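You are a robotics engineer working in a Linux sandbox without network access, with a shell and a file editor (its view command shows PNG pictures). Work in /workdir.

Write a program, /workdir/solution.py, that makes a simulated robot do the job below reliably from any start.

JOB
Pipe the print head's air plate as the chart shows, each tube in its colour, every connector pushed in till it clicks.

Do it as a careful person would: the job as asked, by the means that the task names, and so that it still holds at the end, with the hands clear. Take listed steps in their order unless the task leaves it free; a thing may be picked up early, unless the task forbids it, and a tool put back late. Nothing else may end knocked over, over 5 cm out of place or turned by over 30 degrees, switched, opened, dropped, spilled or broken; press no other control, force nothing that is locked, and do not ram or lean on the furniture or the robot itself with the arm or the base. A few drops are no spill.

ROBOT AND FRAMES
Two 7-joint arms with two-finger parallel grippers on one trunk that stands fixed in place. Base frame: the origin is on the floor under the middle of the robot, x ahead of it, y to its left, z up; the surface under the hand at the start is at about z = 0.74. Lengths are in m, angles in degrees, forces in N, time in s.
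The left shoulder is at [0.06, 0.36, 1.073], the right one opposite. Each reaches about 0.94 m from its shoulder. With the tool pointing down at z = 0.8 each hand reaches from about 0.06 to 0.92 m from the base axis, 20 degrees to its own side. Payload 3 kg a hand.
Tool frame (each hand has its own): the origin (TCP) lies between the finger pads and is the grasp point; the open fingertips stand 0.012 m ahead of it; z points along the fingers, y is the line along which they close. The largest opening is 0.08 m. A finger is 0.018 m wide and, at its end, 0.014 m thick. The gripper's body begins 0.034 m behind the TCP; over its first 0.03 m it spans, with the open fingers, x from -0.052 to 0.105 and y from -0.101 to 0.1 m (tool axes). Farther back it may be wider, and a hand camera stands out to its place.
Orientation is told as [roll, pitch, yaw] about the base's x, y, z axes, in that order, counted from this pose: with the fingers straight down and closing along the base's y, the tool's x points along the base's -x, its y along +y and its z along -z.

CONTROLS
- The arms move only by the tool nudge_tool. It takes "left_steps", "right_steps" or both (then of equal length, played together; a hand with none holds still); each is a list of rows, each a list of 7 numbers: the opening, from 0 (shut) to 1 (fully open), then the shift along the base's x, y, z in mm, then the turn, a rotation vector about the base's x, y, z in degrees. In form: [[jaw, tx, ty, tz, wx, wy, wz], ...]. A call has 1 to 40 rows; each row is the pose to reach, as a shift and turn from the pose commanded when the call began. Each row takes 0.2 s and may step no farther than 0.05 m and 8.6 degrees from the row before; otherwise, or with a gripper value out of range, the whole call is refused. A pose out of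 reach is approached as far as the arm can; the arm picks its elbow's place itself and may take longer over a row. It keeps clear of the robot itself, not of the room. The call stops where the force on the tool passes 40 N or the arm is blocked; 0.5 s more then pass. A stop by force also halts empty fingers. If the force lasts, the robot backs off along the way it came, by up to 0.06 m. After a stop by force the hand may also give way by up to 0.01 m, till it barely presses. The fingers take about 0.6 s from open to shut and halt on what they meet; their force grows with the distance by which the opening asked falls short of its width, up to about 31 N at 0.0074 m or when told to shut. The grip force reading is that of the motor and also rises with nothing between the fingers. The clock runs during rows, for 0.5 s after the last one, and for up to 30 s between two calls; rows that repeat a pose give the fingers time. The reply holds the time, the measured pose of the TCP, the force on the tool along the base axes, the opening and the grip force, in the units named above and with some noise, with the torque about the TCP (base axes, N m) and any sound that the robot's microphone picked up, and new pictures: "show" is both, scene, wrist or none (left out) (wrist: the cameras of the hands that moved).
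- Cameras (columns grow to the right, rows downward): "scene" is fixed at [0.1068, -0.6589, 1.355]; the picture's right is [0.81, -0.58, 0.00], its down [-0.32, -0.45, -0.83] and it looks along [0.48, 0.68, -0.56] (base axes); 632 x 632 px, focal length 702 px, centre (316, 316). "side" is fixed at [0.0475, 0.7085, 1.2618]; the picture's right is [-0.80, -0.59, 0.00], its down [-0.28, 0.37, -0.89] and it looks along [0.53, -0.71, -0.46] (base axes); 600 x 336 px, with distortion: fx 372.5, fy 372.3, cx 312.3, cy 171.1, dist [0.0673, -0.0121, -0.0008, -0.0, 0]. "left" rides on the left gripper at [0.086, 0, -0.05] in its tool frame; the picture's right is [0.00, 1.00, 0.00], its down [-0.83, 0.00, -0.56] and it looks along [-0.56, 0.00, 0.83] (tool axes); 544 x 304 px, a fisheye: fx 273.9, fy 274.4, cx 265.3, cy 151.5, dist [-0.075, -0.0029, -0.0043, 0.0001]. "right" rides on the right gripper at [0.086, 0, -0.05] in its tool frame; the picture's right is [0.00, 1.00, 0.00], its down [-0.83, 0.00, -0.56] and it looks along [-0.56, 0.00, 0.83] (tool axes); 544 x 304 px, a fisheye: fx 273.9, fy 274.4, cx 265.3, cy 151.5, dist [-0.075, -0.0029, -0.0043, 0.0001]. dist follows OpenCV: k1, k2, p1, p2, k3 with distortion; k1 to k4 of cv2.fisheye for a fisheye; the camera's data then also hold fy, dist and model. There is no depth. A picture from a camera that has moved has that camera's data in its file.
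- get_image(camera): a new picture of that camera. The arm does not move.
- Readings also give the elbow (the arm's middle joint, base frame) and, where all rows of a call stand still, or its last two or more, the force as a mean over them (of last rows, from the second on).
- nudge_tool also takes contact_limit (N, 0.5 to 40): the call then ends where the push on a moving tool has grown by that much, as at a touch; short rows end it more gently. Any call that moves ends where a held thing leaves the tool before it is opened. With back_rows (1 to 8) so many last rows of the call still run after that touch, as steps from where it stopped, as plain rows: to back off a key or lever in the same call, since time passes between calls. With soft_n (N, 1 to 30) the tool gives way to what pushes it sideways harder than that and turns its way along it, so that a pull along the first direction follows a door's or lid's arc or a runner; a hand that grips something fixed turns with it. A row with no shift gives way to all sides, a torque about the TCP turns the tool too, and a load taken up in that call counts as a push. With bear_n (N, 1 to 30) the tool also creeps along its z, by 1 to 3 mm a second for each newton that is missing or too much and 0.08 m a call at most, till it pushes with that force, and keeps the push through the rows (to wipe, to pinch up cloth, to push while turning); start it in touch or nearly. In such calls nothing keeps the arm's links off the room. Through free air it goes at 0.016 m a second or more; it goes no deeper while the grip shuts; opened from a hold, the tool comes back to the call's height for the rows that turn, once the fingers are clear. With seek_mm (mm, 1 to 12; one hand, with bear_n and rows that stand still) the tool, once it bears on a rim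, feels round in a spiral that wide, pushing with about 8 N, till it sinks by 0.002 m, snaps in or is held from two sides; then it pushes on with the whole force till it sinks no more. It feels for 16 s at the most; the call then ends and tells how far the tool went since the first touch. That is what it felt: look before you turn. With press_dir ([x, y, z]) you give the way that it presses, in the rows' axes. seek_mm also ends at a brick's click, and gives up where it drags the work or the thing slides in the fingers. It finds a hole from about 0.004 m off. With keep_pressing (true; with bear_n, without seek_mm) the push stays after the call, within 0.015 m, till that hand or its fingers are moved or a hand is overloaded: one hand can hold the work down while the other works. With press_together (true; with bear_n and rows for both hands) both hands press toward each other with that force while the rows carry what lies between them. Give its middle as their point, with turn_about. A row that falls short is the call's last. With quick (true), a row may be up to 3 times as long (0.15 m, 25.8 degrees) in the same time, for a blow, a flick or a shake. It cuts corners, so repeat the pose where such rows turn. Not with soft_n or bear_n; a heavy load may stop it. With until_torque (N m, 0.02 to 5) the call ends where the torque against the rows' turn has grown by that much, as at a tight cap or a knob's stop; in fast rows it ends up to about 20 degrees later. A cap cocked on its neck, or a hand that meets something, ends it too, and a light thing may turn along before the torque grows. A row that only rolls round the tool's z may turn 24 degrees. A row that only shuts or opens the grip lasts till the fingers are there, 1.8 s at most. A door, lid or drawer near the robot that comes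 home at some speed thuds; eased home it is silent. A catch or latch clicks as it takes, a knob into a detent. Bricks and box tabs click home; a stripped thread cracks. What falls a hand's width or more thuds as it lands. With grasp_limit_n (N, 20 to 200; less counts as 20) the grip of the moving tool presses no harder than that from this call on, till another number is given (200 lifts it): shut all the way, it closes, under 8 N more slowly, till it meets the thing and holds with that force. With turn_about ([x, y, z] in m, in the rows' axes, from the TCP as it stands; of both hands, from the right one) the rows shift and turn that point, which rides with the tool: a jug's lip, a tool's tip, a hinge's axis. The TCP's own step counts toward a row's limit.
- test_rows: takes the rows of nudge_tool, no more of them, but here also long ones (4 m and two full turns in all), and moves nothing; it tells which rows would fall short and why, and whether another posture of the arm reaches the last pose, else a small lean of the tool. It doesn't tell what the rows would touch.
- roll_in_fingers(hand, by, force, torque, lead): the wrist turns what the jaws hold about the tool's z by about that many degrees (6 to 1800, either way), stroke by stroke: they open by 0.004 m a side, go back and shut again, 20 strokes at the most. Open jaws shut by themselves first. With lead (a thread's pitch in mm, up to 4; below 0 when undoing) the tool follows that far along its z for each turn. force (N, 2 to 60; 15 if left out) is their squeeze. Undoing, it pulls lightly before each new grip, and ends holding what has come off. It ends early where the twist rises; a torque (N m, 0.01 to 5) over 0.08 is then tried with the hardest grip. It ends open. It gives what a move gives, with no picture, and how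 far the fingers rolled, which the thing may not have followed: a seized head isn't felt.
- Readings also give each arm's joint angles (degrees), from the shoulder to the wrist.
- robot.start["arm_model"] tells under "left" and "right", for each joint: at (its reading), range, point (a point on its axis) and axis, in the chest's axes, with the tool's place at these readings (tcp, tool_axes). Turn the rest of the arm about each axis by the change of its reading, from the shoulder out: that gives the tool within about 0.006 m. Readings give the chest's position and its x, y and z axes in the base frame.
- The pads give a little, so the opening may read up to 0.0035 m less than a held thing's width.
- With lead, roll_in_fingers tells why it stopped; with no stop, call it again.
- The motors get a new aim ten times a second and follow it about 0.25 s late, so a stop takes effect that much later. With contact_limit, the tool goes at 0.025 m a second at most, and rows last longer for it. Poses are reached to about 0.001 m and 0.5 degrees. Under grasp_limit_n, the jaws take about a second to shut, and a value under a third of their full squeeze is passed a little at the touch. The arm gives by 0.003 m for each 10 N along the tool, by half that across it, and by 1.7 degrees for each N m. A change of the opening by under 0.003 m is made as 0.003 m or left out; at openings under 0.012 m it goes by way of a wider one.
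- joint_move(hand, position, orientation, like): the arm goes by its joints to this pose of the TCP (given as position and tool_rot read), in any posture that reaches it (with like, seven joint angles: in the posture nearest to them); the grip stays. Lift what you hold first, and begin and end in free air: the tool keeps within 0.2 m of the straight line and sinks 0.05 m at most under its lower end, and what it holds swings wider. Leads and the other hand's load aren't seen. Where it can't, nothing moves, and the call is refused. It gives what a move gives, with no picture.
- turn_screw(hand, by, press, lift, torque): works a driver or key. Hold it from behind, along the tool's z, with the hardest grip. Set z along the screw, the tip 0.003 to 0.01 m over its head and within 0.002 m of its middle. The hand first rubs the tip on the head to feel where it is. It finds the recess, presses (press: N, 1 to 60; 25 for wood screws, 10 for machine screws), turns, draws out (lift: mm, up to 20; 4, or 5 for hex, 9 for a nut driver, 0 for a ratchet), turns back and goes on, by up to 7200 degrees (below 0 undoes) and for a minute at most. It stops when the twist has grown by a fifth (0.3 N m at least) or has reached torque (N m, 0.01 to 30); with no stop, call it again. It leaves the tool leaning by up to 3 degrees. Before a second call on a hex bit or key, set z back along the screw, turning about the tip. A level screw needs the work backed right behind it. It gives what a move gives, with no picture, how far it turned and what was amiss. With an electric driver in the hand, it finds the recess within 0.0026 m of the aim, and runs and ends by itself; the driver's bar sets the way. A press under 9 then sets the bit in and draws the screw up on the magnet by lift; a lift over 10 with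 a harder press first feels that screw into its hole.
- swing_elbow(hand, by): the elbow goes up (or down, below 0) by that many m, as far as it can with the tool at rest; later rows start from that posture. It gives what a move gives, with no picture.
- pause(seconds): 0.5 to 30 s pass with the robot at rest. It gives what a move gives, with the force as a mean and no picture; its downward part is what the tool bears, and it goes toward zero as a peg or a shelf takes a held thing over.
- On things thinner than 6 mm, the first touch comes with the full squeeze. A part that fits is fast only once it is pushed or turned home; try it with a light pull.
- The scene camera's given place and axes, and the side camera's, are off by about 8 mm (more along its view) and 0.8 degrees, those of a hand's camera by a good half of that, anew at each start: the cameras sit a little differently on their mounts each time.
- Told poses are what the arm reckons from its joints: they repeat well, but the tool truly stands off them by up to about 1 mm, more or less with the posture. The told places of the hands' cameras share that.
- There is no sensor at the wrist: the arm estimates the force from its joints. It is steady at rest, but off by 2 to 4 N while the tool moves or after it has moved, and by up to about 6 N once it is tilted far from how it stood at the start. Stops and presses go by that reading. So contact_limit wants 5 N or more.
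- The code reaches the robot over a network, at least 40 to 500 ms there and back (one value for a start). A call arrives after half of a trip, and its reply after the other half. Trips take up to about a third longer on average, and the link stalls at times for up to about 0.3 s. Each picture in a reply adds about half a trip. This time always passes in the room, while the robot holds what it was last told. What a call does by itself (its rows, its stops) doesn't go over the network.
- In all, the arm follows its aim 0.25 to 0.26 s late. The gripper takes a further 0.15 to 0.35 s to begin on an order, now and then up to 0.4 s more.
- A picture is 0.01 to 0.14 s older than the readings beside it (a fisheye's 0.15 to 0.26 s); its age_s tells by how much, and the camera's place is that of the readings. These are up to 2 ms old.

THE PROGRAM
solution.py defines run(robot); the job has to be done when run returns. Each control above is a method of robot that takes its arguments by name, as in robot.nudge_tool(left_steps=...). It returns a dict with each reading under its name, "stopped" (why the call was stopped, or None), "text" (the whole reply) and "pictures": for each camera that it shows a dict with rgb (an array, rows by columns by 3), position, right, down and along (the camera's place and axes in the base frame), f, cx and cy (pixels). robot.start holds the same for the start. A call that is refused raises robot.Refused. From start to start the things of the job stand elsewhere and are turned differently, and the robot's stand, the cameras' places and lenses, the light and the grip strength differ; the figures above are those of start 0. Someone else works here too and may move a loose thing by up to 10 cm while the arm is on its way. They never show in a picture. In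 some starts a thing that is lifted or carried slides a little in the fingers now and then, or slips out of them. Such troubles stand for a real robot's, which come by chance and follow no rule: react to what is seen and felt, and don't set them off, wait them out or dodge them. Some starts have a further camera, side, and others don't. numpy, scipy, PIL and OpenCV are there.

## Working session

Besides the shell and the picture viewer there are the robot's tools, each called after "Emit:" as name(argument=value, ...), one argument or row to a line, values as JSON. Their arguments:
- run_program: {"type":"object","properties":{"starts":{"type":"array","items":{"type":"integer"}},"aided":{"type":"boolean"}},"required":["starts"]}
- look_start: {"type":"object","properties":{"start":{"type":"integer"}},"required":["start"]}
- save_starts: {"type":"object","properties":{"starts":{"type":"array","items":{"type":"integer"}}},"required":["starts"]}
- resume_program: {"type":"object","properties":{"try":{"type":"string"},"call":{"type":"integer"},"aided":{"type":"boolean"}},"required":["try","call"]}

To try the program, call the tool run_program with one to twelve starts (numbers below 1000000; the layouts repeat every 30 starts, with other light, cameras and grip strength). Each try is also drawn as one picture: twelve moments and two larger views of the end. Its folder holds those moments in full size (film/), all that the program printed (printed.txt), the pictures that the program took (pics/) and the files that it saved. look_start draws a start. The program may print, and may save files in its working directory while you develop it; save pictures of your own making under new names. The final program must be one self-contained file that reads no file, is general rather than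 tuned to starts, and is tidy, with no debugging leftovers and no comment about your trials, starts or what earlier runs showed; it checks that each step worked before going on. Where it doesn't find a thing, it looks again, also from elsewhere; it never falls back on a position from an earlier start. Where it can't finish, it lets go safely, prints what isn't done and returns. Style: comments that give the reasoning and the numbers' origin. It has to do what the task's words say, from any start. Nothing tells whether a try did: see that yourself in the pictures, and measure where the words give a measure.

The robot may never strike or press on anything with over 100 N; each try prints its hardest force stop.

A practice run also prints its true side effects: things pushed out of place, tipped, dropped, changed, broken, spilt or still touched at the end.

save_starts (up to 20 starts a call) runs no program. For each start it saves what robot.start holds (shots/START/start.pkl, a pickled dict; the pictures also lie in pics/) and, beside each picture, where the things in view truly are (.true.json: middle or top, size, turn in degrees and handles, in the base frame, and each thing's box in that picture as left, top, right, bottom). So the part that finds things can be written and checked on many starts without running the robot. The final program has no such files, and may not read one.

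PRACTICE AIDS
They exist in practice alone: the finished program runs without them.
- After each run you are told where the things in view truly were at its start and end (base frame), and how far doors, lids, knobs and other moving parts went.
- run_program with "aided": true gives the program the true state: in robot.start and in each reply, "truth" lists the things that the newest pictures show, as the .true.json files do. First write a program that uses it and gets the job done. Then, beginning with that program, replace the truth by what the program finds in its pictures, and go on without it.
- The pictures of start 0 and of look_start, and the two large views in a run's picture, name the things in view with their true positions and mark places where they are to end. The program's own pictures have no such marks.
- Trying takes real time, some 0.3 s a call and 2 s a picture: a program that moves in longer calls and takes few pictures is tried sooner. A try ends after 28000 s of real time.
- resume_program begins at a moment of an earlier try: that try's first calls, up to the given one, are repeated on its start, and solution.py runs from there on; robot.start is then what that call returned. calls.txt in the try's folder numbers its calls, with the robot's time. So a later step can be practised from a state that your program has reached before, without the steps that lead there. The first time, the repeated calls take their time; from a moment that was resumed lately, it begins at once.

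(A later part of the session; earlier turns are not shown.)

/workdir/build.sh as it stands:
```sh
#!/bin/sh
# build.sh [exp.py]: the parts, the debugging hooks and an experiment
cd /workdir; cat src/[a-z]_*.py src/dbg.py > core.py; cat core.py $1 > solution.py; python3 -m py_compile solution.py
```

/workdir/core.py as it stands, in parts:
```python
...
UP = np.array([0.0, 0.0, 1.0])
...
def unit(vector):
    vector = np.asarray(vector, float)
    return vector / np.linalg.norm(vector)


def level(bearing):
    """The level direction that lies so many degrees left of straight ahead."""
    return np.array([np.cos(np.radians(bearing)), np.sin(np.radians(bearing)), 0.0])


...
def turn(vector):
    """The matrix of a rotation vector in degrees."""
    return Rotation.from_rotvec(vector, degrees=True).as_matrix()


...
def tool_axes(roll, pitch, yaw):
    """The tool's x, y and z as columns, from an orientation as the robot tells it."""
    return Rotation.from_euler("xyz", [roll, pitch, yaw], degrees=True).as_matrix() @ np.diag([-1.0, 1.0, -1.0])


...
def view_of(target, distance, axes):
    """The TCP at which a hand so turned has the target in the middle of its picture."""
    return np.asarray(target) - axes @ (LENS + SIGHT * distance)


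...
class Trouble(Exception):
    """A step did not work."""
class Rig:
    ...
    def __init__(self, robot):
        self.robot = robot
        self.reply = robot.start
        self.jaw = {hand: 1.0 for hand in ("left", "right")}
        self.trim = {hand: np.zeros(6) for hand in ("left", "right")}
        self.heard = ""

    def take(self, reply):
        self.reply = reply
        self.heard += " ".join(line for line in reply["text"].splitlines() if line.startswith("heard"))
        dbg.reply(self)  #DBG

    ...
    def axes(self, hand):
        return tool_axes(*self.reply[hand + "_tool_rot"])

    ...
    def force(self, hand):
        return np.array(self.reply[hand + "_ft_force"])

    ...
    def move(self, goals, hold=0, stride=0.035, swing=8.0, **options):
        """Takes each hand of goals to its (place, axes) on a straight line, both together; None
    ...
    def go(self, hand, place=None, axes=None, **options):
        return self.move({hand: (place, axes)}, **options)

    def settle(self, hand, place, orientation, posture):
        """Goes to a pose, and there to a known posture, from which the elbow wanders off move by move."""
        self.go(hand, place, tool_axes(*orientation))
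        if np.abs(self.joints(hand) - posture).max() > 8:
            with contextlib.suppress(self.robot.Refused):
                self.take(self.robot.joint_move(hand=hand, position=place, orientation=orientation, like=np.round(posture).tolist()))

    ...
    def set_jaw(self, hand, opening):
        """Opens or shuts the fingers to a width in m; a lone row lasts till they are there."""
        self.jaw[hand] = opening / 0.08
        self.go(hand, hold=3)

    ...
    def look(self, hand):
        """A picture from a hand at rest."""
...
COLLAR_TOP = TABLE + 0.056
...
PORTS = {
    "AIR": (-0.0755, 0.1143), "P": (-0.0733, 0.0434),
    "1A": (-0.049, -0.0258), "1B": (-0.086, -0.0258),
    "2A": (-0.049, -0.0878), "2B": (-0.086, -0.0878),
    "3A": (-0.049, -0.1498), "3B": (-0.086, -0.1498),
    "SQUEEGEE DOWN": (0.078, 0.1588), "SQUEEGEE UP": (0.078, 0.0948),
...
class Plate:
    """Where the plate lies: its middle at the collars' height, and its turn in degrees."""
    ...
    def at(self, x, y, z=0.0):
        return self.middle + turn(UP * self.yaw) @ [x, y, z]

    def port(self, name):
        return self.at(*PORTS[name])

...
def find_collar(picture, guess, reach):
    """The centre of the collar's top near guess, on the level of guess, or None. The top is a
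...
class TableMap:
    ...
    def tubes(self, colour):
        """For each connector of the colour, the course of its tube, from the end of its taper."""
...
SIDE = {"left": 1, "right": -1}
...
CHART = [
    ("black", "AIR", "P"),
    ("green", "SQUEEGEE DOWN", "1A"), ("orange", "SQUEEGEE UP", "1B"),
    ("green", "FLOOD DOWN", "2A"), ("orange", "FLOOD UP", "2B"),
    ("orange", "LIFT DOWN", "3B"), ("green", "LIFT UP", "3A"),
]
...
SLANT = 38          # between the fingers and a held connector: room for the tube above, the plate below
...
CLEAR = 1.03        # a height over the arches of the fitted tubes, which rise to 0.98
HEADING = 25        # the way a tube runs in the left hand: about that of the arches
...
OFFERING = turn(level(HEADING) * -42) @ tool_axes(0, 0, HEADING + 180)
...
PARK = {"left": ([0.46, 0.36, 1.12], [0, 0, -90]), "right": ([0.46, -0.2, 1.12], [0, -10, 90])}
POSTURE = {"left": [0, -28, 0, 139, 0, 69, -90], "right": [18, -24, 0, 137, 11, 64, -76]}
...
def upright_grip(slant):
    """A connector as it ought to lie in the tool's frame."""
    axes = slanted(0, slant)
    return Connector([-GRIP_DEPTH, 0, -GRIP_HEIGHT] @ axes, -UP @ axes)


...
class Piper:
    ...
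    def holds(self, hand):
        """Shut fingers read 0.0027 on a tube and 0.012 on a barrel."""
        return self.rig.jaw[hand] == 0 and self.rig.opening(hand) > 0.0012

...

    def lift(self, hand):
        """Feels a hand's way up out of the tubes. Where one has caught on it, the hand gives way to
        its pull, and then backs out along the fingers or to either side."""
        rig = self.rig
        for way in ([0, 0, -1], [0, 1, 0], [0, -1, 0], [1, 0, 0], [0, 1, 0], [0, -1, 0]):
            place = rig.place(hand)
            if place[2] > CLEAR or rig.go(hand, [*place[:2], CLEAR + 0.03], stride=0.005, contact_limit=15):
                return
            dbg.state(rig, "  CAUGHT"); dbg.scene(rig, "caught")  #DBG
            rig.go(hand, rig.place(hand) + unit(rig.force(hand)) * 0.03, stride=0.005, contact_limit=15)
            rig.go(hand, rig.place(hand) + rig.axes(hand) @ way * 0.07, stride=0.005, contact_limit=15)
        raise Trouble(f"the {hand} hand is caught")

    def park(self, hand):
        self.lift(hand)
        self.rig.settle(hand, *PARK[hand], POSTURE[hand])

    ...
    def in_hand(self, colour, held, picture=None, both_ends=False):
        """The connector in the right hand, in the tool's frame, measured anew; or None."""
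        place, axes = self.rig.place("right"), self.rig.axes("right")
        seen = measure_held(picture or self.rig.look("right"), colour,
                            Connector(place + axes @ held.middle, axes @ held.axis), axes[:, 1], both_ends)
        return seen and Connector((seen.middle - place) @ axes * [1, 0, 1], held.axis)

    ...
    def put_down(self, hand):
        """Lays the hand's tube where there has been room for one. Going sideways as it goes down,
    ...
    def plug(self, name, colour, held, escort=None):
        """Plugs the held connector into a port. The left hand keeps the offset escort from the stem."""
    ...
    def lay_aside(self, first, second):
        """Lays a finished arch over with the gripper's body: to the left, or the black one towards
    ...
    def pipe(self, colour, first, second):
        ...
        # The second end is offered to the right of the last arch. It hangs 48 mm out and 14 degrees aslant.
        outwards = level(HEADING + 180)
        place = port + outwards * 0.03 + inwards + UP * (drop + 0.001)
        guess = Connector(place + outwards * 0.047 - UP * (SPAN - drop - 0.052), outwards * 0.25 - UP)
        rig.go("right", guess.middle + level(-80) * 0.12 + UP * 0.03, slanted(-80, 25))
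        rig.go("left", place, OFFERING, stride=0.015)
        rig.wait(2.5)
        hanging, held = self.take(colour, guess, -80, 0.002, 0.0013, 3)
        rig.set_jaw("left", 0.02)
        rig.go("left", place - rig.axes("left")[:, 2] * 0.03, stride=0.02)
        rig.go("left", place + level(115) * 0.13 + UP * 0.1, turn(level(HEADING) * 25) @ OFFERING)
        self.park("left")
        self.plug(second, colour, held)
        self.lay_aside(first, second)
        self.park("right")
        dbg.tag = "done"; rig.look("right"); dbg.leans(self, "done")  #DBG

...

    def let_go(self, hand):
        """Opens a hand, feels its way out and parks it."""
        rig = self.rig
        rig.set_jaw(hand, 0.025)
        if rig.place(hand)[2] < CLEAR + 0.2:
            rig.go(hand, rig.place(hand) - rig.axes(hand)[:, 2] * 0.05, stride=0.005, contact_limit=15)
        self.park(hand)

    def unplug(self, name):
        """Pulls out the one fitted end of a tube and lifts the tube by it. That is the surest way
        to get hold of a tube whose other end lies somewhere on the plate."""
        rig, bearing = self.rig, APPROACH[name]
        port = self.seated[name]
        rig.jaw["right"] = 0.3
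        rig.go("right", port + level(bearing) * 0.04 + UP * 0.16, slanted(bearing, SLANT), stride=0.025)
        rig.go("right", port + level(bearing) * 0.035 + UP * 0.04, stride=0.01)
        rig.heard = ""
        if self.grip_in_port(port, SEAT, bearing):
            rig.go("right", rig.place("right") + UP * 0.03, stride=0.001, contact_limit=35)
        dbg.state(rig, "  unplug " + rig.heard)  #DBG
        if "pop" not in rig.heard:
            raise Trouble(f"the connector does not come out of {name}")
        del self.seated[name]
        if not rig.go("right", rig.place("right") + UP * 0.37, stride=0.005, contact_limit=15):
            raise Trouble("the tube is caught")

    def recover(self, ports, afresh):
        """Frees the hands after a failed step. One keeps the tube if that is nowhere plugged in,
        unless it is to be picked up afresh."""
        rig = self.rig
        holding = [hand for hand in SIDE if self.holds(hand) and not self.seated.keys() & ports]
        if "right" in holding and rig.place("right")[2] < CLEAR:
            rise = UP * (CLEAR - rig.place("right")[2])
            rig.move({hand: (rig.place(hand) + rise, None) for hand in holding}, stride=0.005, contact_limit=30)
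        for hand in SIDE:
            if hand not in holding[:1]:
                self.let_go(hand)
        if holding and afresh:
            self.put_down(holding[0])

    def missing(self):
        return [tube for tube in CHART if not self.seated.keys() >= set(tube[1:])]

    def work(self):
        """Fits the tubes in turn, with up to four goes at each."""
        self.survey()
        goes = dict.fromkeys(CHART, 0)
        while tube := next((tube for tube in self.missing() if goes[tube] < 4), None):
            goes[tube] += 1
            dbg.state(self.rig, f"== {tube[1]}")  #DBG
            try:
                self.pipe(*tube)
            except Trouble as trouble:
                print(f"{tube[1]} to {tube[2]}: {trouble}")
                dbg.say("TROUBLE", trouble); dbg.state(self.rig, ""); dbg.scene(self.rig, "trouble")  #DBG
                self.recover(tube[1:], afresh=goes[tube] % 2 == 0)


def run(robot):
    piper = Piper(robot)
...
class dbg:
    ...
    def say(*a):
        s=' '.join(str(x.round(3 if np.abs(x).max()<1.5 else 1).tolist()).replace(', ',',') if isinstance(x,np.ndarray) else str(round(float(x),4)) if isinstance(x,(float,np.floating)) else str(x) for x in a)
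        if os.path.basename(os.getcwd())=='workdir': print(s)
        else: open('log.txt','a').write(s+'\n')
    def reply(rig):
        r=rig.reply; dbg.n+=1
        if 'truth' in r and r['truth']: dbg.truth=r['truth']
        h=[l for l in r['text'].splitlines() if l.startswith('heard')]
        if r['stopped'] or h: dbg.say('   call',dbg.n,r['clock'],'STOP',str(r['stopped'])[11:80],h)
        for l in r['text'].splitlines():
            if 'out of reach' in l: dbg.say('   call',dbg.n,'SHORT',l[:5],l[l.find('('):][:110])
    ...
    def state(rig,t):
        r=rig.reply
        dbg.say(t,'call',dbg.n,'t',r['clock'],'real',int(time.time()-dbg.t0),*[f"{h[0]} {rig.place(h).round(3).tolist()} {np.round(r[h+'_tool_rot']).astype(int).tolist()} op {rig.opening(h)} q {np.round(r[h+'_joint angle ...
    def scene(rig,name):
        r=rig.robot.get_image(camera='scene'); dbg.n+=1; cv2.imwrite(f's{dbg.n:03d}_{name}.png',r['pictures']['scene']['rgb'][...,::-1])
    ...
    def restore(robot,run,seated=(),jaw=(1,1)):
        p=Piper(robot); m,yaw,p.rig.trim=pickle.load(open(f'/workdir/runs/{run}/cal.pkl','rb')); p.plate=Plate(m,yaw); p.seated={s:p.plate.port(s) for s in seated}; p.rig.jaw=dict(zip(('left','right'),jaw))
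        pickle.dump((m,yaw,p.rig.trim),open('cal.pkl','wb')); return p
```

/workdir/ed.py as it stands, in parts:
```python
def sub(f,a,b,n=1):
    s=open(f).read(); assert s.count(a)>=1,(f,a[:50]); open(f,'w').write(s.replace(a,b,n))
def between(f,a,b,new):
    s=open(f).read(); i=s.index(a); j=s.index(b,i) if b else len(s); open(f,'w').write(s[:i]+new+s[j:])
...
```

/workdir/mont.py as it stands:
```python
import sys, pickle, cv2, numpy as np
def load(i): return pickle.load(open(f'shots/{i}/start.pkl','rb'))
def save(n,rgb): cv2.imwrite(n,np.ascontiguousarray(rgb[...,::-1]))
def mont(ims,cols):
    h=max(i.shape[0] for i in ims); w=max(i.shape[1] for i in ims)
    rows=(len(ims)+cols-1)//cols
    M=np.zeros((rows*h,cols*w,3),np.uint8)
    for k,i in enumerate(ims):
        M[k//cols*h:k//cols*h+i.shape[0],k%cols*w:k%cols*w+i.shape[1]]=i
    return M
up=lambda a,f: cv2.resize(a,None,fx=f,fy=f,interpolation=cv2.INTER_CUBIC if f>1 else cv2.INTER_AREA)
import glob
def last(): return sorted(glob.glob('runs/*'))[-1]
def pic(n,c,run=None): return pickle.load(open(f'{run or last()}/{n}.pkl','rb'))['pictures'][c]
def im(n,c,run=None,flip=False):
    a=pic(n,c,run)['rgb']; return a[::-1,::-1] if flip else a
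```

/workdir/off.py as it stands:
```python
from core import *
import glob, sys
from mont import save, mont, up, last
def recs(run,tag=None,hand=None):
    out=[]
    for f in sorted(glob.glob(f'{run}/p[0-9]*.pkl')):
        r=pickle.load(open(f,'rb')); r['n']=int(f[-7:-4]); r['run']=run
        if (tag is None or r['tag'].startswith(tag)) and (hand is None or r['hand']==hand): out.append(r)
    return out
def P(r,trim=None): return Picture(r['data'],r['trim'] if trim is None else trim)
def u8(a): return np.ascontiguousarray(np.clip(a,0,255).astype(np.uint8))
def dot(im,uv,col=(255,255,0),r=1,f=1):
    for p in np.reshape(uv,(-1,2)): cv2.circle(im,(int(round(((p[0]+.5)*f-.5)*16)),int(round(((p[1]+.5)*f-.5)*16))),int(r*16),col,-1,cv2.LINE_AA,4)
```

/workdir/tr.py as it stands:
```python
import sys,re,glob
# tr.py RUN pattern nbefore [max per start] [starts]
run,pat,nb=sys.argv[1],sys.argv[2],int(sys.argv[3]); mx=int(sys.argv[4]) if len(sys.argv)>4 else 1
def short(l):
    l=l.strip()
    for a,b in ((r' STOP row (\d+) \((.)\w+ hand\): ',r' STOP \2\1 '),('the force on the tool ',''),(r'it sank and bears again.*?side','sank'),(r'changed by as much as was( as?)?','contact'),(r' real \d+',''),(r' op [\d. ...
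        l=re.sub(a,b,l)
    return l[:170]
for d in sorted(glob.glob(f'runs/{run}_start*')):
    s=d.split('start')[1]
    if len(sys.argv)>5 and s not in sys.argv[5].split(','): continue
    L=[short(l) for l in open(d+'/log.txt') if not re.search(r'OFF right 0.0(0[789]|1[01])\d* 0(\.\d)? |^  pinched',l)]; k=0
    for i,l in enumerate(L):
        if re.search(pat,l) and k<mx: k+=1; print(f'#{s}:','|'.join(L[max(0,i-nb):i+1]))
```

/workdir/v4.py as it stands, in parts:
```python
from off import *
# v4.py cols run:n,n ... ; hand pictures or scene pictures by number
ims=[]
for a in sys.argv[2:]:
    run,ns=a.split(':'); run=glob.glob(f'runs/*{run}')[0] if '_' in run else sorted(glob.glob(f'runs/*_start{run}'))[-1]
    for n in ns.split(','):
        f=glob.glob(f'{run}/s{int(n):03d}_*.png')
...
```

```bash
cd /workdir && cat runs/040_start22/log.txt | cut -c1-330; ls runs/040_start22/; python3 v4.py 3 040_start22:1,2,3,5,6,7,9,10,11,13,14,15
```

```text
before call 0 t 1065.0 real 1821 l [0.63,-0.267,1.017] [42,0,-155] op 0.0026 q [42,44,8,77,20,21,-126] r [0.594,-0.302,0.922] [-6,-34,104] op 0.0122 q [-58,24,57,128,20,45,-119]
F [1.5,-0.5,0.4] [0.5,-4.3,4.0]
open call 4 t 1067.1 real 1830 l [0.63,-0.267,1.017] [42,0,-155] op 0.0197 q [42,44,8,77,20,21,-126] r [0.594,-0.302,0.922] [-6,-34,104] op 0.0122 q [-58,24,57,128,20,45,-120]
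F [1.8,-0.2,1.0] [0.2,-4.5,3.4]
   call 8 OFF left 0.0046 0 [40,38,10,83,21,20,-127]
clock: 1068.3
left_position: [0.6199, -0.2506, 1.0351]
left_tool_rot: [42.0, -0.1, -154.8]
left_ft_force: [0.5, -4.6, -4.6]
left_ft_torque: [-0.02, 0.16, 0.03]
left_opening: 0.0202
left_grasp_force: 1.2
left_joint angles: [40.1, 38.3, 9.5, 83.4, 21.1, 19.9, -126.7]
left_elbow: [0.25, 0.182, 1.2701]
right_position: [0.5946, -0.3, 0.9242]
right_tool_rot: [-5.6, -33.4, 104.2]
right_ft_force: [-0.1, -0.5, 7.9]
right_ft_torque: [0.11, 0.03, -0.49]
right_opening: 0.0122
right_grasp_force: 24.9
right_joint angles: [-57.5, 23.6, 57.3, 127.5, 19.9, 44.8, -119.3]
right_elbow: [0.2091, -0.4641, 1.3451]
left joints allow a turn about the tool's z of: [20.0, -110.0]
chest position: [0.0001, 0.0, 1.073]
chest axes: [[1.0, 0.0, -0.0001], [0.0, 1.0, 0.0001], [0.0001, -0.0001, 1.0]]
back call 8 t 1068.3 real 1835 l [0.62,-0.251,1.035] [42,0,-155] op 0.0202 q [40,38,10,83,21,20,-127] r [0.595,-0.3,0.924] [-6,-33,104] op 0.0122 q [-58,24,57,128,20,45,-119]
F [0.5,-4.6,-4.6] [-0.1,-0.5,7.9]
   call 12 1070.0 STOP row 1 (left hand): the force on the tool changed by as much as was as []
clock: 1070.0
left_position: [0.6141, -0.2443, 1.0354]
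left_tool_rot: [39.5, -0.3, -154.8]
left_ft_force: [1.9, -3.6, -3.5]
left_ft_torque: [0.07, 0.22, -0.01]
left_opening: 0.0199
left_grasp_force: 1.1
left_joint angles: [40.7, 36.9, 8.2, 84.5, 19.6, 22.5, -124.7]
left_elbow: [0.2461, 0.185, 1.2771]
right_position: [0.5951, -0.2975, 0.927]
right_tool_rot: [-5.6, -33.4, 104.1]
right_ft_force: [0.5, -2.6, 7.2]
right_ft_torque: [0.22, 0.11, -0.32]
right_opening: 0.0122
right_grasp_force: 25.2
right_joint angles: [-57.5, 23.4, 57.6, 127.4, 20.2, 45.0, -119.0]
right_elbow: [0.2079, -0.462, 1.3461]
left joints allow a turn about the tool's z of: [20.0, -110.0]
chest position: [0.0001, 0.0, 1.073]
chest axes: [[1.0, 0.0, -0.0001], [0.0, 1.0, 0.0001], [0.0001, -0.0001, 1.0]]
stopped in row 1 (left hand): the force on the tool changed by as much as was asked; the commanded pose now lies on the row's line, as far along as the tool got
away call 12 t 1070.0 real 1842 l [0.614,-0.244,1.035] [40,0,-155] op 0.0199 q [41,37,8,84,20,22,-125] r [0.595,-0.298,0.927] [-6,-33,104] op 0.0122 q [-58,23,58,127,20,45,-119]
F [1.9,-3.6,-3.5] [0.5,-2.6,7.2]
cal.pkl
calls.txt
film
film.png
log.txt
p001.pkl
p002.pkl
p005.pkl
p006.pkl
p009.pkl
p010.pkl
p013.pkl
p014.pkl
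pics
printed.txt
s003_before.png
s007_open.png
s011_back.png
s015_away.png
solution.py
```

View /workdir/v/a.png

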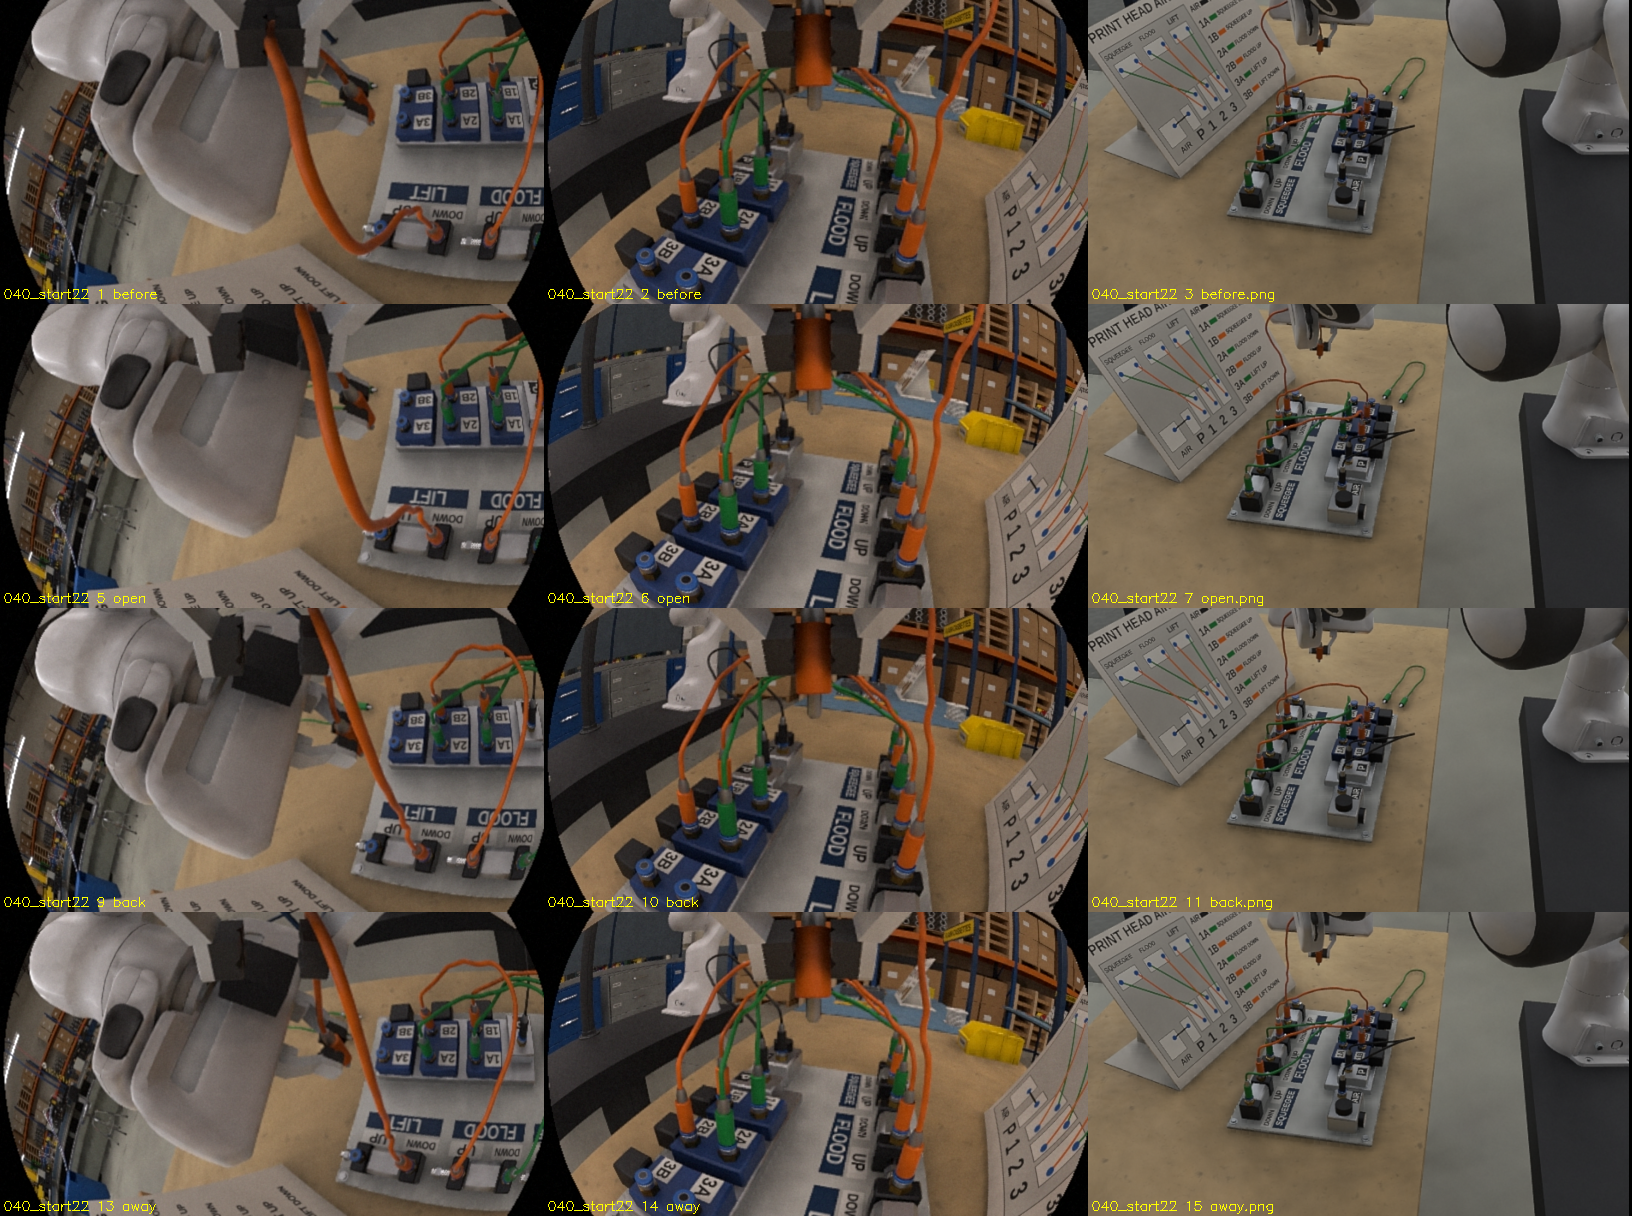

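```bash
cd /workdir && cat > exp.py <<'E'
def run(robot):
    p=dbg.restore(robot,'039_start22',jaw=(0,0)); rig=p.rig
    def snap(t):
        dbg.say(t,dbg.n+1,'F',rig.force('left'),rig.force('right'),rig.place('left'))
        dbg.tag=t; rig.look('left')
    place=rig.place('left'); ax=rig.axes('left')
    dbg.say(ax[:,1])
    rig.set_jaw('left',0.02)
    snap('open20')
    rig.set_jaw('left',0.04)
    snap('open40')
    rig.set_jaw('left',0.06)
    snap('open60')
    rig.go("left", place - ax[:, 2] * 0.015, stride=0.005, contact_limit=6)
    snap('back15')
    rig.go("left", place - ax[:, 2] * 0.03, stride=0.005, contact_limit=6)
    snap('back30')
    rig.go("left", place + level(115) * 0.13 + UP * 0.1, turn(level(HEADING) * 25) @ OFFERING,contact_limit=10)
    snap('away')
E
./build.sh exp.py
```

```text
(no output)
```

Emit:
resume_program(
  try="039_start22",
  call=576,
)

```text
start 22: the program ran to its end; ended at 1079 s after 12 calls; force stops 0; side effects: air plugb is still touched; picture: runs/041_start22/film.png
truly, at the start (base frame, m): black air tube middle [0.407, 0.213, 0.743]; black tube connector middle [0.388, 0.11, 0.746], turned 20.0 degrees; black tube connector middle [0.428, 0.111, 0.746], turned 170.0 degrees; green air tube middle [0.768, 0.111, 0.743]; green tube connector middle [0.79, 0.008, 0.746], turned 42.0 degrees; green tube connector middle [0.827, 0.024, 0.746], turned -167.0 degrees; orange air tube middle [0.563, 0.193, 0.744]; orange tube connector middle [0.598, 0.093, 0.746], turned 29.0 degrees; orange tube connector middle [0.631, 0.114, 0.746], turned 30.0 degrees; green air tube middle [0.429, -0.516, 0.743]; green tube connector middle [0.434, -0.412, 0.746], turned 15.0 degrees; green tube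 connector middle [0.473, -0.422, 0.746], turned 155.0 degrees; orange air tube middle [0.57, -0.555, 0.743]; orange tube connector middle [0.528, -0.459, 0.746], turned 143.0 degrees; orange tube connector middle [0.553, -0.455, 0.746], turned -177.0 degrees; green air tube middle [0.526, 0.178, 0.744]
truly, at the end (base frame, m): black air tube middle [0.446, -0.071, 0.881]; black tube connector middle [0.505, -0.125, 0.81], turned -49.0 degrees; black tube connector middle [0.503, -0.054, 0.81], turned -54.0 degrees; green air tube middle [0.562, -0.083, 0.873]; green tube connector middle [0.53, -0.194, 0.81], turned -55.0 degrees; green tube connector middle [0.657, -0.01, 0.809], turned -120.0 degrees; orange air tube middle [0.551, -0.102, 0.881]; orange tube connector middle [0.657, -0.074, 0.809], turned 53.0 degrees; orange tube connector middle [0.493, -0.193, 0.811], turned 88.0 degrees; green air tube middle [0.429, -0.516, 0.743]; green tube connector middle [0.434, -0.412, 0.746], turned 15.0 degrees; green tube connector middle [0.473, -0.422, 0.746], turned 155.0 degrees; orange air tube middle [0.562, -0.193, 0.891]; orange tube connector middle [0.657, -0.196, 0.809], turned 73.0 degrees; orange tube connector middle [0.493, -0.256, 0.809], turned 111.0 degrees; green air tube middle [0.562, -0.155, 0.873]
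```

```bash
cd /workdir && cat runs/041_start22/log.txt | cut -c1-200; python3 v4.py 3 041_start22:2,4,6,8,10,12
```

```text
[0.317,-0.673,0.668]
open20 2 F [1.7,0.0,1.0] [0.1,-4.5,3.5] [0.63,-0.267,1.017]
open40 4 F [1.9,-0.1,1.1] [0.1,-4.5,3.5] [0.63,-0.267,1.017]
open60 6 F [1.5,-0.3,1.1] [0.2,-4.5,3.5] [0.63,-0.267,1.017]
back15 8 F [1.8,0.8,1.8] [0.1,-4.4,3.4] [0.625,-0.258,1.028]
back30 10 F [1.8,0.2,1.1] [0.0,-4.4,3.5] [0.622,-0.249,1.039]
away 12 F [0.9,-1.3,-0.1] [-0.6,-4.3,3.3] [0.575,-0.149,1.117]
```

View /workdir/v/a.png

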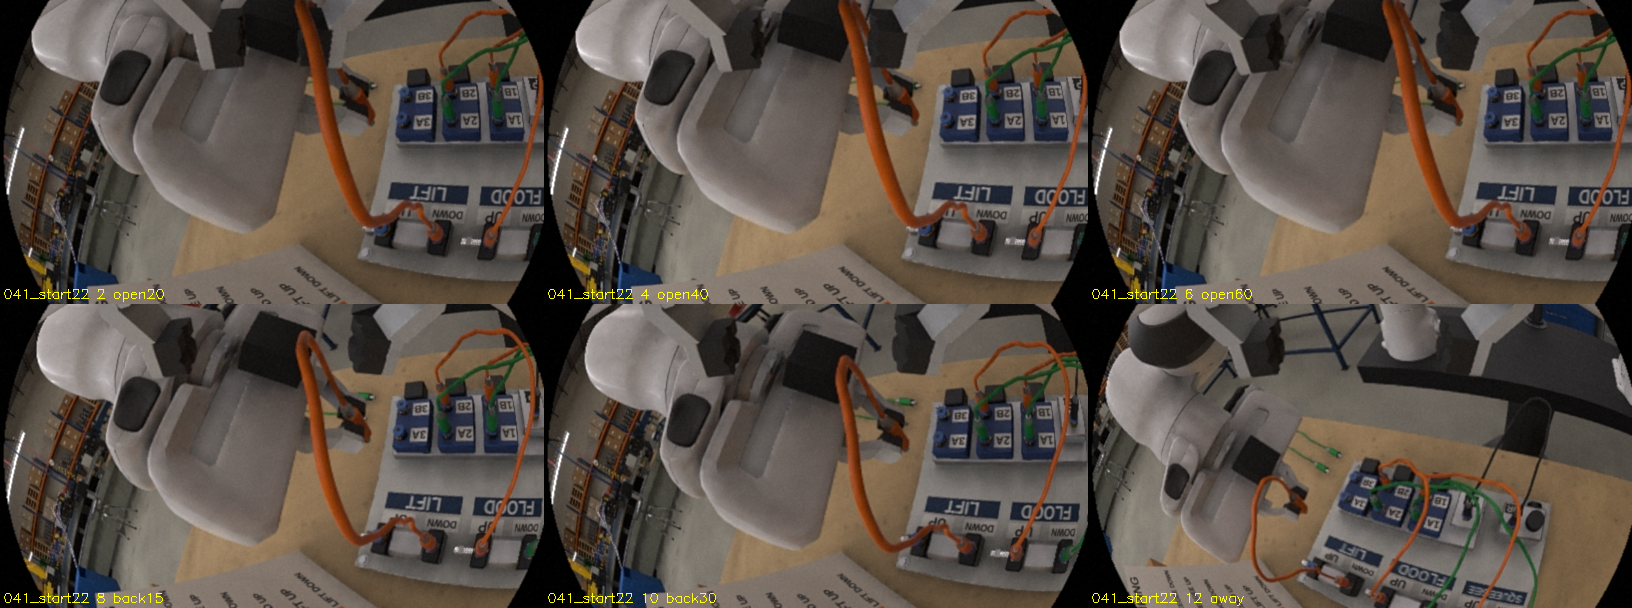

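```bash
cd /workdir && python3 tr.py 039 'passed its limit' 3 3; python3 tr.py 039 'CAUGHT|TROUBLE' 2 3;  grep -h "STOP" runs/039_start*/log.txt | grep -v "sank\|snap" | sed 's/.*STOP//' | cut -c1-50 | sort | uniq -c | sort -rn | head -30; sed -n 25,45p runs/039_start25/calls.txt | tr '\n' ';'; grep -h "hardest\|force" runs/039_start25/printed.txt | head
```

```text
#22: locate 572 off [6.5,-11.0,1.7] tilt [-9.2,-6.1] 0.96 0.8|held 576 [6.9,-6.5] |578 OFF left 0.0041 0 [40,38,9,83,21,20,-127]|579 STOP l3 passed its limit at 54 N (th
#25: == AIR 24|best left black 2.8504 [0.341,0.374,0.744] -94.9831 0.118|over -1.5 0.672|35 STOP l7 passed its limit at 40 N (th
#22: 578 OFF left 0.0041 0 [40,38,9,83,21,20,-127]|579 STOP l3 passed its limit at 54 N (th|TROUBLE 54 N
     13  row 9 (left hand): the force on the tool changed 
     13  row 10 (left hand): the force on the tool changed
     10  row 9 (right hand): the force on the tool changed
      8  row 10 (right hand): the force on the tool change
      5  row 8 (right hand): the force on the tool changed
      4  row 8 (left hand): the force on the tool changed 
      4  row 39 (right hand): the force on the tool change
      3  row 7 (right hand): the force on the tool changed
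      1  row 7 (left hand): the force on the tool passed i
      1  row 3 (right hand): the held thing left the tool;
      1  row 3 (left hand): the force on the tool passed i
      1  row 3 (left hand): the force on the tool changed 
25 42.8 s nudge_tool;26 42.9 s get_image;27 45.0 s nudge_tool;28 46.9 s nudge_tool;29 47.7 s nudge_tool;30 49.9 s joint_move;31 51.9 s nudge_tool;32 54.6 s nudge_tool;33 54.7 s get_image;34 57.2 s nudge_tool;35 59.2 s nudge_tool;36 60.8 s nudge_tool;37 62.4 s nudge_tool;38 65.6 s nudge_tool;39 67.4 s nudge_tool;40 69.2 s nudge_tool;41 72.0 s joint_move;42 73.8 s nudge_tool;43 77.0 s nudge_tool;44 81.6 s pause;45 84.0 s nudge_tool;
```

```bash
cd /workdir && head -14 runs/039_start25/log.txt | cut -c1-300; ls runs/039_start25/*.pkl | head -20 | tr '\n' ' '
```

```text
calibrated 75 0.13 [0.48,-0.018,0.796,-0.19] [0.4,2.9,-8.9,8.2,0.4,3.0] [3.5,3.5,10.4,-3.5,7.4,5.5]
== AIR call 24 t 41.0 real 37 l [0.46,0.36,1.12] [0,0,-90] op 0.0801 q [0,-28,0,139,0,69,-90] r [0.46,-0.199,1.12] [0,-10,90] op 0.0801 q [20,-24,-1,137,10,64,-75]
  best left black 2.8504 [0.341,0.374,0.744] -94.9831 0.118
  over -1.5 0.672
   call 35 59.2 STOP row 7 (left hand): the force on the tool passed its limit at 40 N (th []
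  pinched call 36 t 60.8 real 56 l [0.339,0.375,0.752] [0,0,-95] op 0.0028 q [-97,-41,122,162,99,34,-164] r [0.46,-0.2,1.12] [0,-10,90] op 0.0801 q [20,-24,-2,137,10,64,-76]
  locate 48 off [-5.1,-6.0,-2.8] tilt [-2.5,-0.5] 0.78 0.9 true [0.1, -2.0, 0.8] tilt 3
   held 52 [7.5,1.0] true [-0.1, 1.2, -0.2] tilt 17 op 0.0119
  port AIR 2 [-0.242,0.122,0.611] [1.004,0.228,0.228]
   held 61 [7.6,0.2] tip [0.2,-0.6,2.2]  true [-0.3, -0.3, 0.4] tilt 1 op 0.0119
   call 63 111.2 STOP row 5 (right hand): it sank and bears again, or is held from two side ['heard: snap']
   held 63 [7.6,0.2] tip [-0.1,0.2,-10.0] snap true [0.0, 0.5, -0.4] tilt 2 op 0.0119
  locate 73 off [23.4,1.7,-10.3] tilt [-0.7,5.2] 0.69 0.92 true [-0.0, -1.2, 0.6] tilt 5
   held 77 [7.6,-2.4] true [-0.8, 0.0, 0.7] tilt 16 op 0.0115
runs/039_start25/cal.pkl runs/039_start25/p005.pkl runs/039_start25/p007.pkl runs/039_start25/p009.pkl runs/039_start25/p011.pkl runs/039_start25/p013.pkl runs/039_start25/p016.pkl runs/039_start25/p018.pkl runs/039_start25/p020.pkl runs/039_start25/p026.pkl runs/039_start25/p033.pkl runs/039_start25/p046.pkl runs/039_start25/p048.pkl runs/039_start25/p052.pkl runs/039_start25/p056.pkl runs/039_start25/p058.pkl runs/039_start25/p071.pkl runs/039_start25/p073.pkl runs/039_start25/p077.pkl runs/039_start25/p084.pkl 
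```

```bash
cd /workdir && grep -l "pop" runs/*/log.txt runs/*/printed.txt 2>/dev/null | tr '\n' ' '; echo; grep -H "pop\|thud" runs/0[23]*/log.txt | cut -c1-170 | head -30; ls runs | wc -l; du -sh runs; df -h /workdir | tail -1
```

```text
runs/018_start0/log.txt runs/025_start15/log.txt runs/025_start3/log.txt runs/026_start0/log.txt runs/026_start11/log.txt runs/026_start13/log.txt runs/026_start7/log.txt runs/036_start11/log.txt runs/009_start0/printed.txt 
runs/023_start7/log.txt:   call 347 652.4 STOP  ['heard: thud']
runs/023_start7/log.txt:   call 364 685.2 STOP row 15 (left hand): the held thing left the tool; the commanded pose  ['heard: thud']
runs/025_start15/log.txt:   call 69 128.5 STOP  ['heard: thud']
runs/025_start15/log.txt:   call 80 158.0 STOP  ['heard: pop']
runs/025_start15/log.txt:  unplug heard: pop call 80 t 158.0 real 309 l [0.46,0.359,1.12] [0,0,-90] op 0.0244 q [0,-28,0,140,0,68,-90] r [0.406,0.043,0.839] [0,-38,115] o
runs/025_start2/log.txt:   call 51 93.4 STOP  ['heard: thud']
runs/025_start3/log.txt:   call 121 275.9 STOP  ['heard: pop']
runs/025_start3/log.txt:  unplug heard: pop call 121 t 275.9 real 440 l [0.46,0.36,1.12] [0,0,-90] op 0.0248 q [0,-28,0,140,0,68,-90] r [0.705,0.186,0.838] [0,-38,60] op 
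runs/025_start3/log.txt:   call 176 399.0 STOP  ['heard: thud, thud']
runs/026_start0/log.txt:   call 551 1090.0 STOP  ['heard: pop']
runs/026_start0/log.txt:  unplug heard: pop call 551 t 1090.0 real 2810 l [0.46,0.36,1.121] [0,0,-90] op 0.0245 q [1,-28,-1,139,0,69,-90] r [0.656,0.0,0.837] [0,-38,60] o
runs/026_start11/log.txt:   call 305 525.9 STOP  ['heard: thud']
runs/026_start11/log.txt:   call 316 556.6 STOP  ['heard: pop']
runs/026_start11/log.txt:  unplug heard: pop call 316 t 556.6 real 1287 l [0.46,0.36,1.12] [0,0,-90] op 0.0247 q [0,-28,0,140,0,68,-90] r [0.655,0.186,0.838] [0,-38,60] o
runs/026_start13/log.txt:   call 501 904.0 STOP  ['heard: pop']
runs/026_start13/log.txt:  unplug heard: pop call 501 t 904.0 real 2174 l [0.46,0.36,1.121] [0,0,-90] op 0.0247 q [1,-28,-1,139,0,69,-90] r [0.556,-0.099,0.838] [0,-38,60
runs/026_start13/log.txt:   call 508 923.9 STOP row 6 (right hand): the held thing left the tool; the commanded pose  ['heard: thud']
runs/026_start7/log.txt:   call 635 1247.4 STOP  ['heard: pop']
runs/026_start7/log.txt:  unplug heard: pop call 635 t 1247.4 real 3016 l [0.459,0.36,1.12] [0,0,-90] op 0.0252 q [1,-28,-1,140,0,69,-90] r [0.705,-0.257,0.838] [0,-38,60
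runs/036_start11/log.txt:   call 309 540.7 STOP  ['heard: thud']
runs/036_start11/log.txt:   call 320 574.4 STOP  ['heard: pop']
runs/036_start11/log.txt:  unplug heard: pop call 320 t 574.4 real 1131 l [0.46,0.36,1.12] [0,0,-90] op 0.0246 q [1,-28,-1,140,0,68,-90] r [0.655,0.186,0.846] [0,-38,60] 
73
3.3G	runs
/dev/vda        252G  4.8G   77G   6% /
```

```bash
cd /workdir && cat off.py; cat st.py; cat ed.py
```

```text
from core import *
import glob, sys
from mont import save, mont, up, last
def recs(run,tag=None,hand=None):
    out=[]
    for f in sorted(glob.glob(f'{run}/p[0-9]*.pkl')):
        r=pickle.load(open(f,'rb')); r['n']=int(f[-7:-4]); r['run']=run
        if (tag is None or r['tag'].startswith(tag)) and (hand is None or r['hand']==hand): out.append(r)
    return out
def P(r,trim=None): return Picture(r['data'],r['trim'] if trim is None else trim)
def u8(a): return np.ascontiguousarray(np.clip(a,0,255).astype(np.uint8))
def dot(im,uv,col=(255,255,0),r=1,f=1):
    for p in np.reshape(uv,(-1,2)): cv2.circle(im,(int(round(((p[0]+.5)*f-.5)*16)),int(round(((p[1]+.5)*f-.5)*16))),int(r*16),col,-1,cv2.LINE_AA,4)
import sys,re,glob
# per insertion: port, held before, tip after seek, how it clicked
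for d in sorted(glob.glob(f'runs/{sys.argv[1]}_start*')):
    out=[]; cur=None
    for l in open(d+'/log.txt'):
        m=re.match(r'\s*port (.*) \d \[',l)
        if m: cur=[''.join(w[0] if len(w)>3 else w for w in m.group(1).split())]; out.append(cur); continue
        if cur is None: continue
        if re.search(r'locate|==|LEAN',l): cur=None; continue
        m=re.search(r'held \d+ \[(.*?),(.*?)\] tip \[(.*?),(.*?),(.*?)\]',l)
        if m:
            h,dp,x,y,z=map(float,m.groups())
            if len(cur)==1: cur.append(f'({h:.0f},{dp:.1f})')
            if z<0: cur.append(f'{(x*x+y*y)**.5:.0f}/{-z:.0f}'+('!' if 'snap' in l else ''))
        m=re.search(r'STOP row (\d+).*changed',l)
        if m: cur.append('r'+m.group(1))
        if 'shoulder' in l: cur.append('SH'+('!' if 'snap' in l else 'x'))
    print(d.split('start')[1]+':','; '.join(' '.join(c) for c in out))
def sub(f,a,b,n=1):
    s=open(f).read(); assert s.count(a)>=1,(f,a[:50]); open(f,'w').write(s.replace(a,b,n))
def between(f,a,b,new):
    s=open(f).read(); i=s.index(a); j=s.index(b,i) if b else len(s); open(f,'w').write(s[:i]+new+s[j:])
A='src/a_geom.py'; R='src/b_rig.py'; D='src/d_table.py'; E='src/e_fit.py'; F='src/f_steps.py'; C='src/c_plate.py'
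```

```bash
cd /workdir && cat > t50.py <<'E'
from off import *
tot=np.zeros((2,2),int)
for run in sorted(glob.glob('runs/039_start*')):
    m,yaw,trim=pickle.load(open(run+'/cal.pkl','rb')); pl=Plate(m,yaw); out=[]
    for k,r in enumerate(recs(run,'done')):
        seated={n for t in CHART[:k+1] for n in t[1:]}; pic=P(r); fp=[];fn=[]
        for name in PORTS:
            f=find_collar(pic,pl.port(name),0.003) is not None; tot[int(name in seated),int(f)]+=1
            if f and name in seated: fp.append(name)
            if not f and name not in seated: fn.append(name)
        out.append(f"{fp or ''}{len(fn)}/{14-len(seated)}")
    print(run,out)
print(tot)
E
./build.sh; python3 t50.py
```

```text
runs/039_start0 ['10/12', '7/10', '6/8', '4/6', '2/4', '1/2', '0/0']
runs/039_start11 ['12/12', '10/10', '8/8', '6/6', '4/4', '2/2', '0/0']
runs/039_start13 ['9/12', '7/10', '5/8', '4/6', '3/4', '2/2', '0/0']
runs/039_start15 ['9/12', '7/10', '5/8', '4/6', '4/4', '2/2', '0/0']
runs/039_start19 ['8/12', '7/10', '6/8', '5/6', '4/4', '2/2', '0/0']
runs/039_start22 ['9/12', '8/10', '7/8', '6/6', '4/4']
runs/039_start25 ['6/12', '4/10', '2/8', '1/6', '0/4', '0/2', '0/0']
runs/039_start7 ['10/12', '9/10', '8/8', '6/6', '4/4', '2/2', '0/0']
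[[251  83]
 [422   0]]
```

```bash
cd /workdir && cp -r src src_c7 && python3 - <<'E'
from ed import *
between(F,'    def lift(self, hand):','    def park(self, hand):','''    def feel_out(self, hand, shift, axes=None, limit=15):
        """Feels an open hand's way out of the tubes. Where one has caught on it, the hand gives way
        to its pull, and then backs out along the fingers or to either side."""
        rig = self.rig
        for way in ([0, 0, -1], [0, 1, 0], [0, -1, 0], [1, 0, 0], [0, 1, 0], [0, -1, 0]):
            if rig.go(hand, rig.place(hand) + shift, axes, stride=0.005, contact_limit=limit):
                return
            dbg.state(rig, "  CAUGHT"); dbg.scene(rig, "caught")  #DBG
            rig.go(hand, rig.place(hand) + unit(rig.force(hand)) * 0.03, stride=0.005, contact_limit=15)
            self.open_wide(hand, 0.07)
            rig.go(hand, rig.place(hand) + rig.axes(hand) @ way * 0.07, stride=0.005, contact_limit=15)
        raise Trouble(f"the {hand} hand is caught")

    def open_wide(self, hand, opening=0.05):
        """The pads stand proud of the fingers and hook a tube that lies behind them, so a hand opens
        wide before it leaves one; but not down among the fitted connectors, 37 mm apart."""
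        self.rig.set_jaw(hand, opening if self.rig.place(hand)[2] > COLLAR_TOP + 0.06 else 0.025)

''')
sub(F,'''        self.lift(hand)
        self.rig.settle(hand, *PARK[hand], POSTURE[hand])''','''        height = self.rig.place(hand)[2]
        if height < CLEAR:
            self.feel_out(hand, UP * (CLEAR + 0.03 - height))
        self.rig.settle(hand, *PARK[hand], POSTURE[hand])''')
sub(F,'''        rig.set_jaw("left", 0.02)
        rig.go("left", place - rig.axes("left")[:, 2] * 0.03, stride=0.02)
        rig.go("left", place + level(115) * 0.13 + UP * 0.1, turn(level(HEADING) * 25) @ OFFERING)
''','''        self.open_wide("left")
        self.feel_out("left", rig.axes("left")[:, 2] * -0.03, limit=10)
        self.feel_out("left", level(115) * 0.11 + UP * 0.08, turn(level(HEADING) * 25) @ OFFERING, limit=10)
''')
between(F,'    def let_go(self, hand):','    def unplug(self, name):','''    def let_go(self, hand):
        """Opens a hand, feels its way back, up and home, and parks it."""
        rig = self.rig
        self.open_wide(hand)
        rig.go(hand, rig.place(hand) - rig.axes(hand)[:, 2] * 0.05, stride=0.005, contact_limit=15)
        self.feel_out(hand, UP * max(CLEAR + 0.03 - rig.place(hand)[2], 0.01))
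        self.feel_out(hand, (PARK[hand][0] - rig.place(hand)) * 0.5)
        self.park(hand)

''')
sub(F,'''        del self.seated[name]
''','''        del self.seated[name]
        rig.popped = False
''')
between(F,'    def recover(self, ports, afresh):','    def missing(self):','''    def recover(self, ports, afresh):
        """Frees the hands after a failed step. One keeps the tube if that is nowhere plugged in,
        unless it is to be picked up afresh."""
        rig = self.rig
        for _ in range(3):
            with contextlib.suppress(Trouble):
                holding = [hand for hand in SIDE if self.holds(hand) and not self.seated.keys() & ports]
                if "right" in holding and rig.place("right")[2] < CLEAR:
                    rise = UP * (CLEAR - rig.place("right")[2])
                    rig.move({hand: (rig.place(hand) + rise, None) for hand in holding}, stride=0.005, contact_limit=30)
                for hand in SIDE:
                    if hand not in holding[:1]:
                        self.let_go(hand)
                if holding and afresh:
                    self.put_down(holding[0])
                return
        raise Trouble("the hands could not be freed")

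    def inspect(self):
        """After a connector was heard to pop out: a port whose collar shows bare is to be done again."""
        rig = self.rig
        dbg.tag = "inspect"  #DBG
        for x, y, yaw in ((0, -0.08, 90), (-0.03, 0.0, 30), (0, 0.08, 90)):
            axes = tool_axes(0, 30, yaw)
            rig.go("right", view_of(self.plate.at(x, y), 0.3, axes), axes, hold=2)
            picture = rig.look("right")
            dbg.say("  bare", [name for name in PORTS if find_collar(picture, self.plate.port(name), 0.003) is not None])  #DBG
            self.seated = {name: port for name, port in self.seated.items() if find_collar(picture, port, 0.003) is None}
        self.park("right")
        rig.popped = False

''')
sub(F,'''                self.recover(tube[1:], afresh=goes[tube] % 2 == 0)
''','''                self.recover(tube[1:], afresh=goes[tube] % 2 == 0)
            if self.rig.popped and not any(map(self.holds, SIDE)):
                self.inspect()
''')
sub(R,'''        self.heard = ""

''','''        self.heard = ""         # the sounds since this was last emptied
        self.popped = False     # whether a connector has been heard to come out

''')
sub(R,'''        self.heard += " ".join(line for line in reply["text"].splitlines() if line.startswith("heard"))
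''','''        sounds = " ".join(line for line in reply["text"].splitlines() if line.startswith("heard"))
        self.heard += sounds
        self.popped |= "pop" in sounds
''')
E
grep -n "self.lift\|\.lift(" src/*.py
cat > exp.py <<'E'
def run(robot):
    p=dbg.restore(robot,'039_start22',seated=[n for t in CHART[:5] for n in t[1:]]+['LIFT DOWN'],jaw=(0,0)); rig=p.rig
    # hook on purpose with the narrow opening, then the guarded exit has to get free
    rig.set_jaw('left',0.02)
    p.feel_out("left", rig.axes("left")[:, 2] * -0.03, limit=10)
    dbg.state(rig,'a')
    p.feel_out("left", level(115) * 0.11 + UP * 0.08, turn(level(HEADING) * 25) @ OFFERING, limit=10)
    dbg.state(rig,'b'); dbg.scene(rig,'b')
    p.park('left')
    held=p.in_hand('orange',upright_grip(SLANT+3)); dbg.held(rig,held)
    p.plug('3B','orange',held)
    p.lay_aside('LIFT DOWN','3B'); p.park('right')
    p.inspect(); dbg.say(sorted(p.seated))
    # a failure at the second end of the last tube
    take=p.take; n=[0]
    def bad(*a):
        r=take(*a); n[0]+=1
        if n[0]==2: raise Trouble('test')
        return r
    p.take=bad
    p.survey=lambda:None
    p.work()
    p.inspect(); dbg.say(sorted(p.seated)); dbg.scene(rig,'end')
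E
./build.sh exp.py
```

```text
(no output)
```

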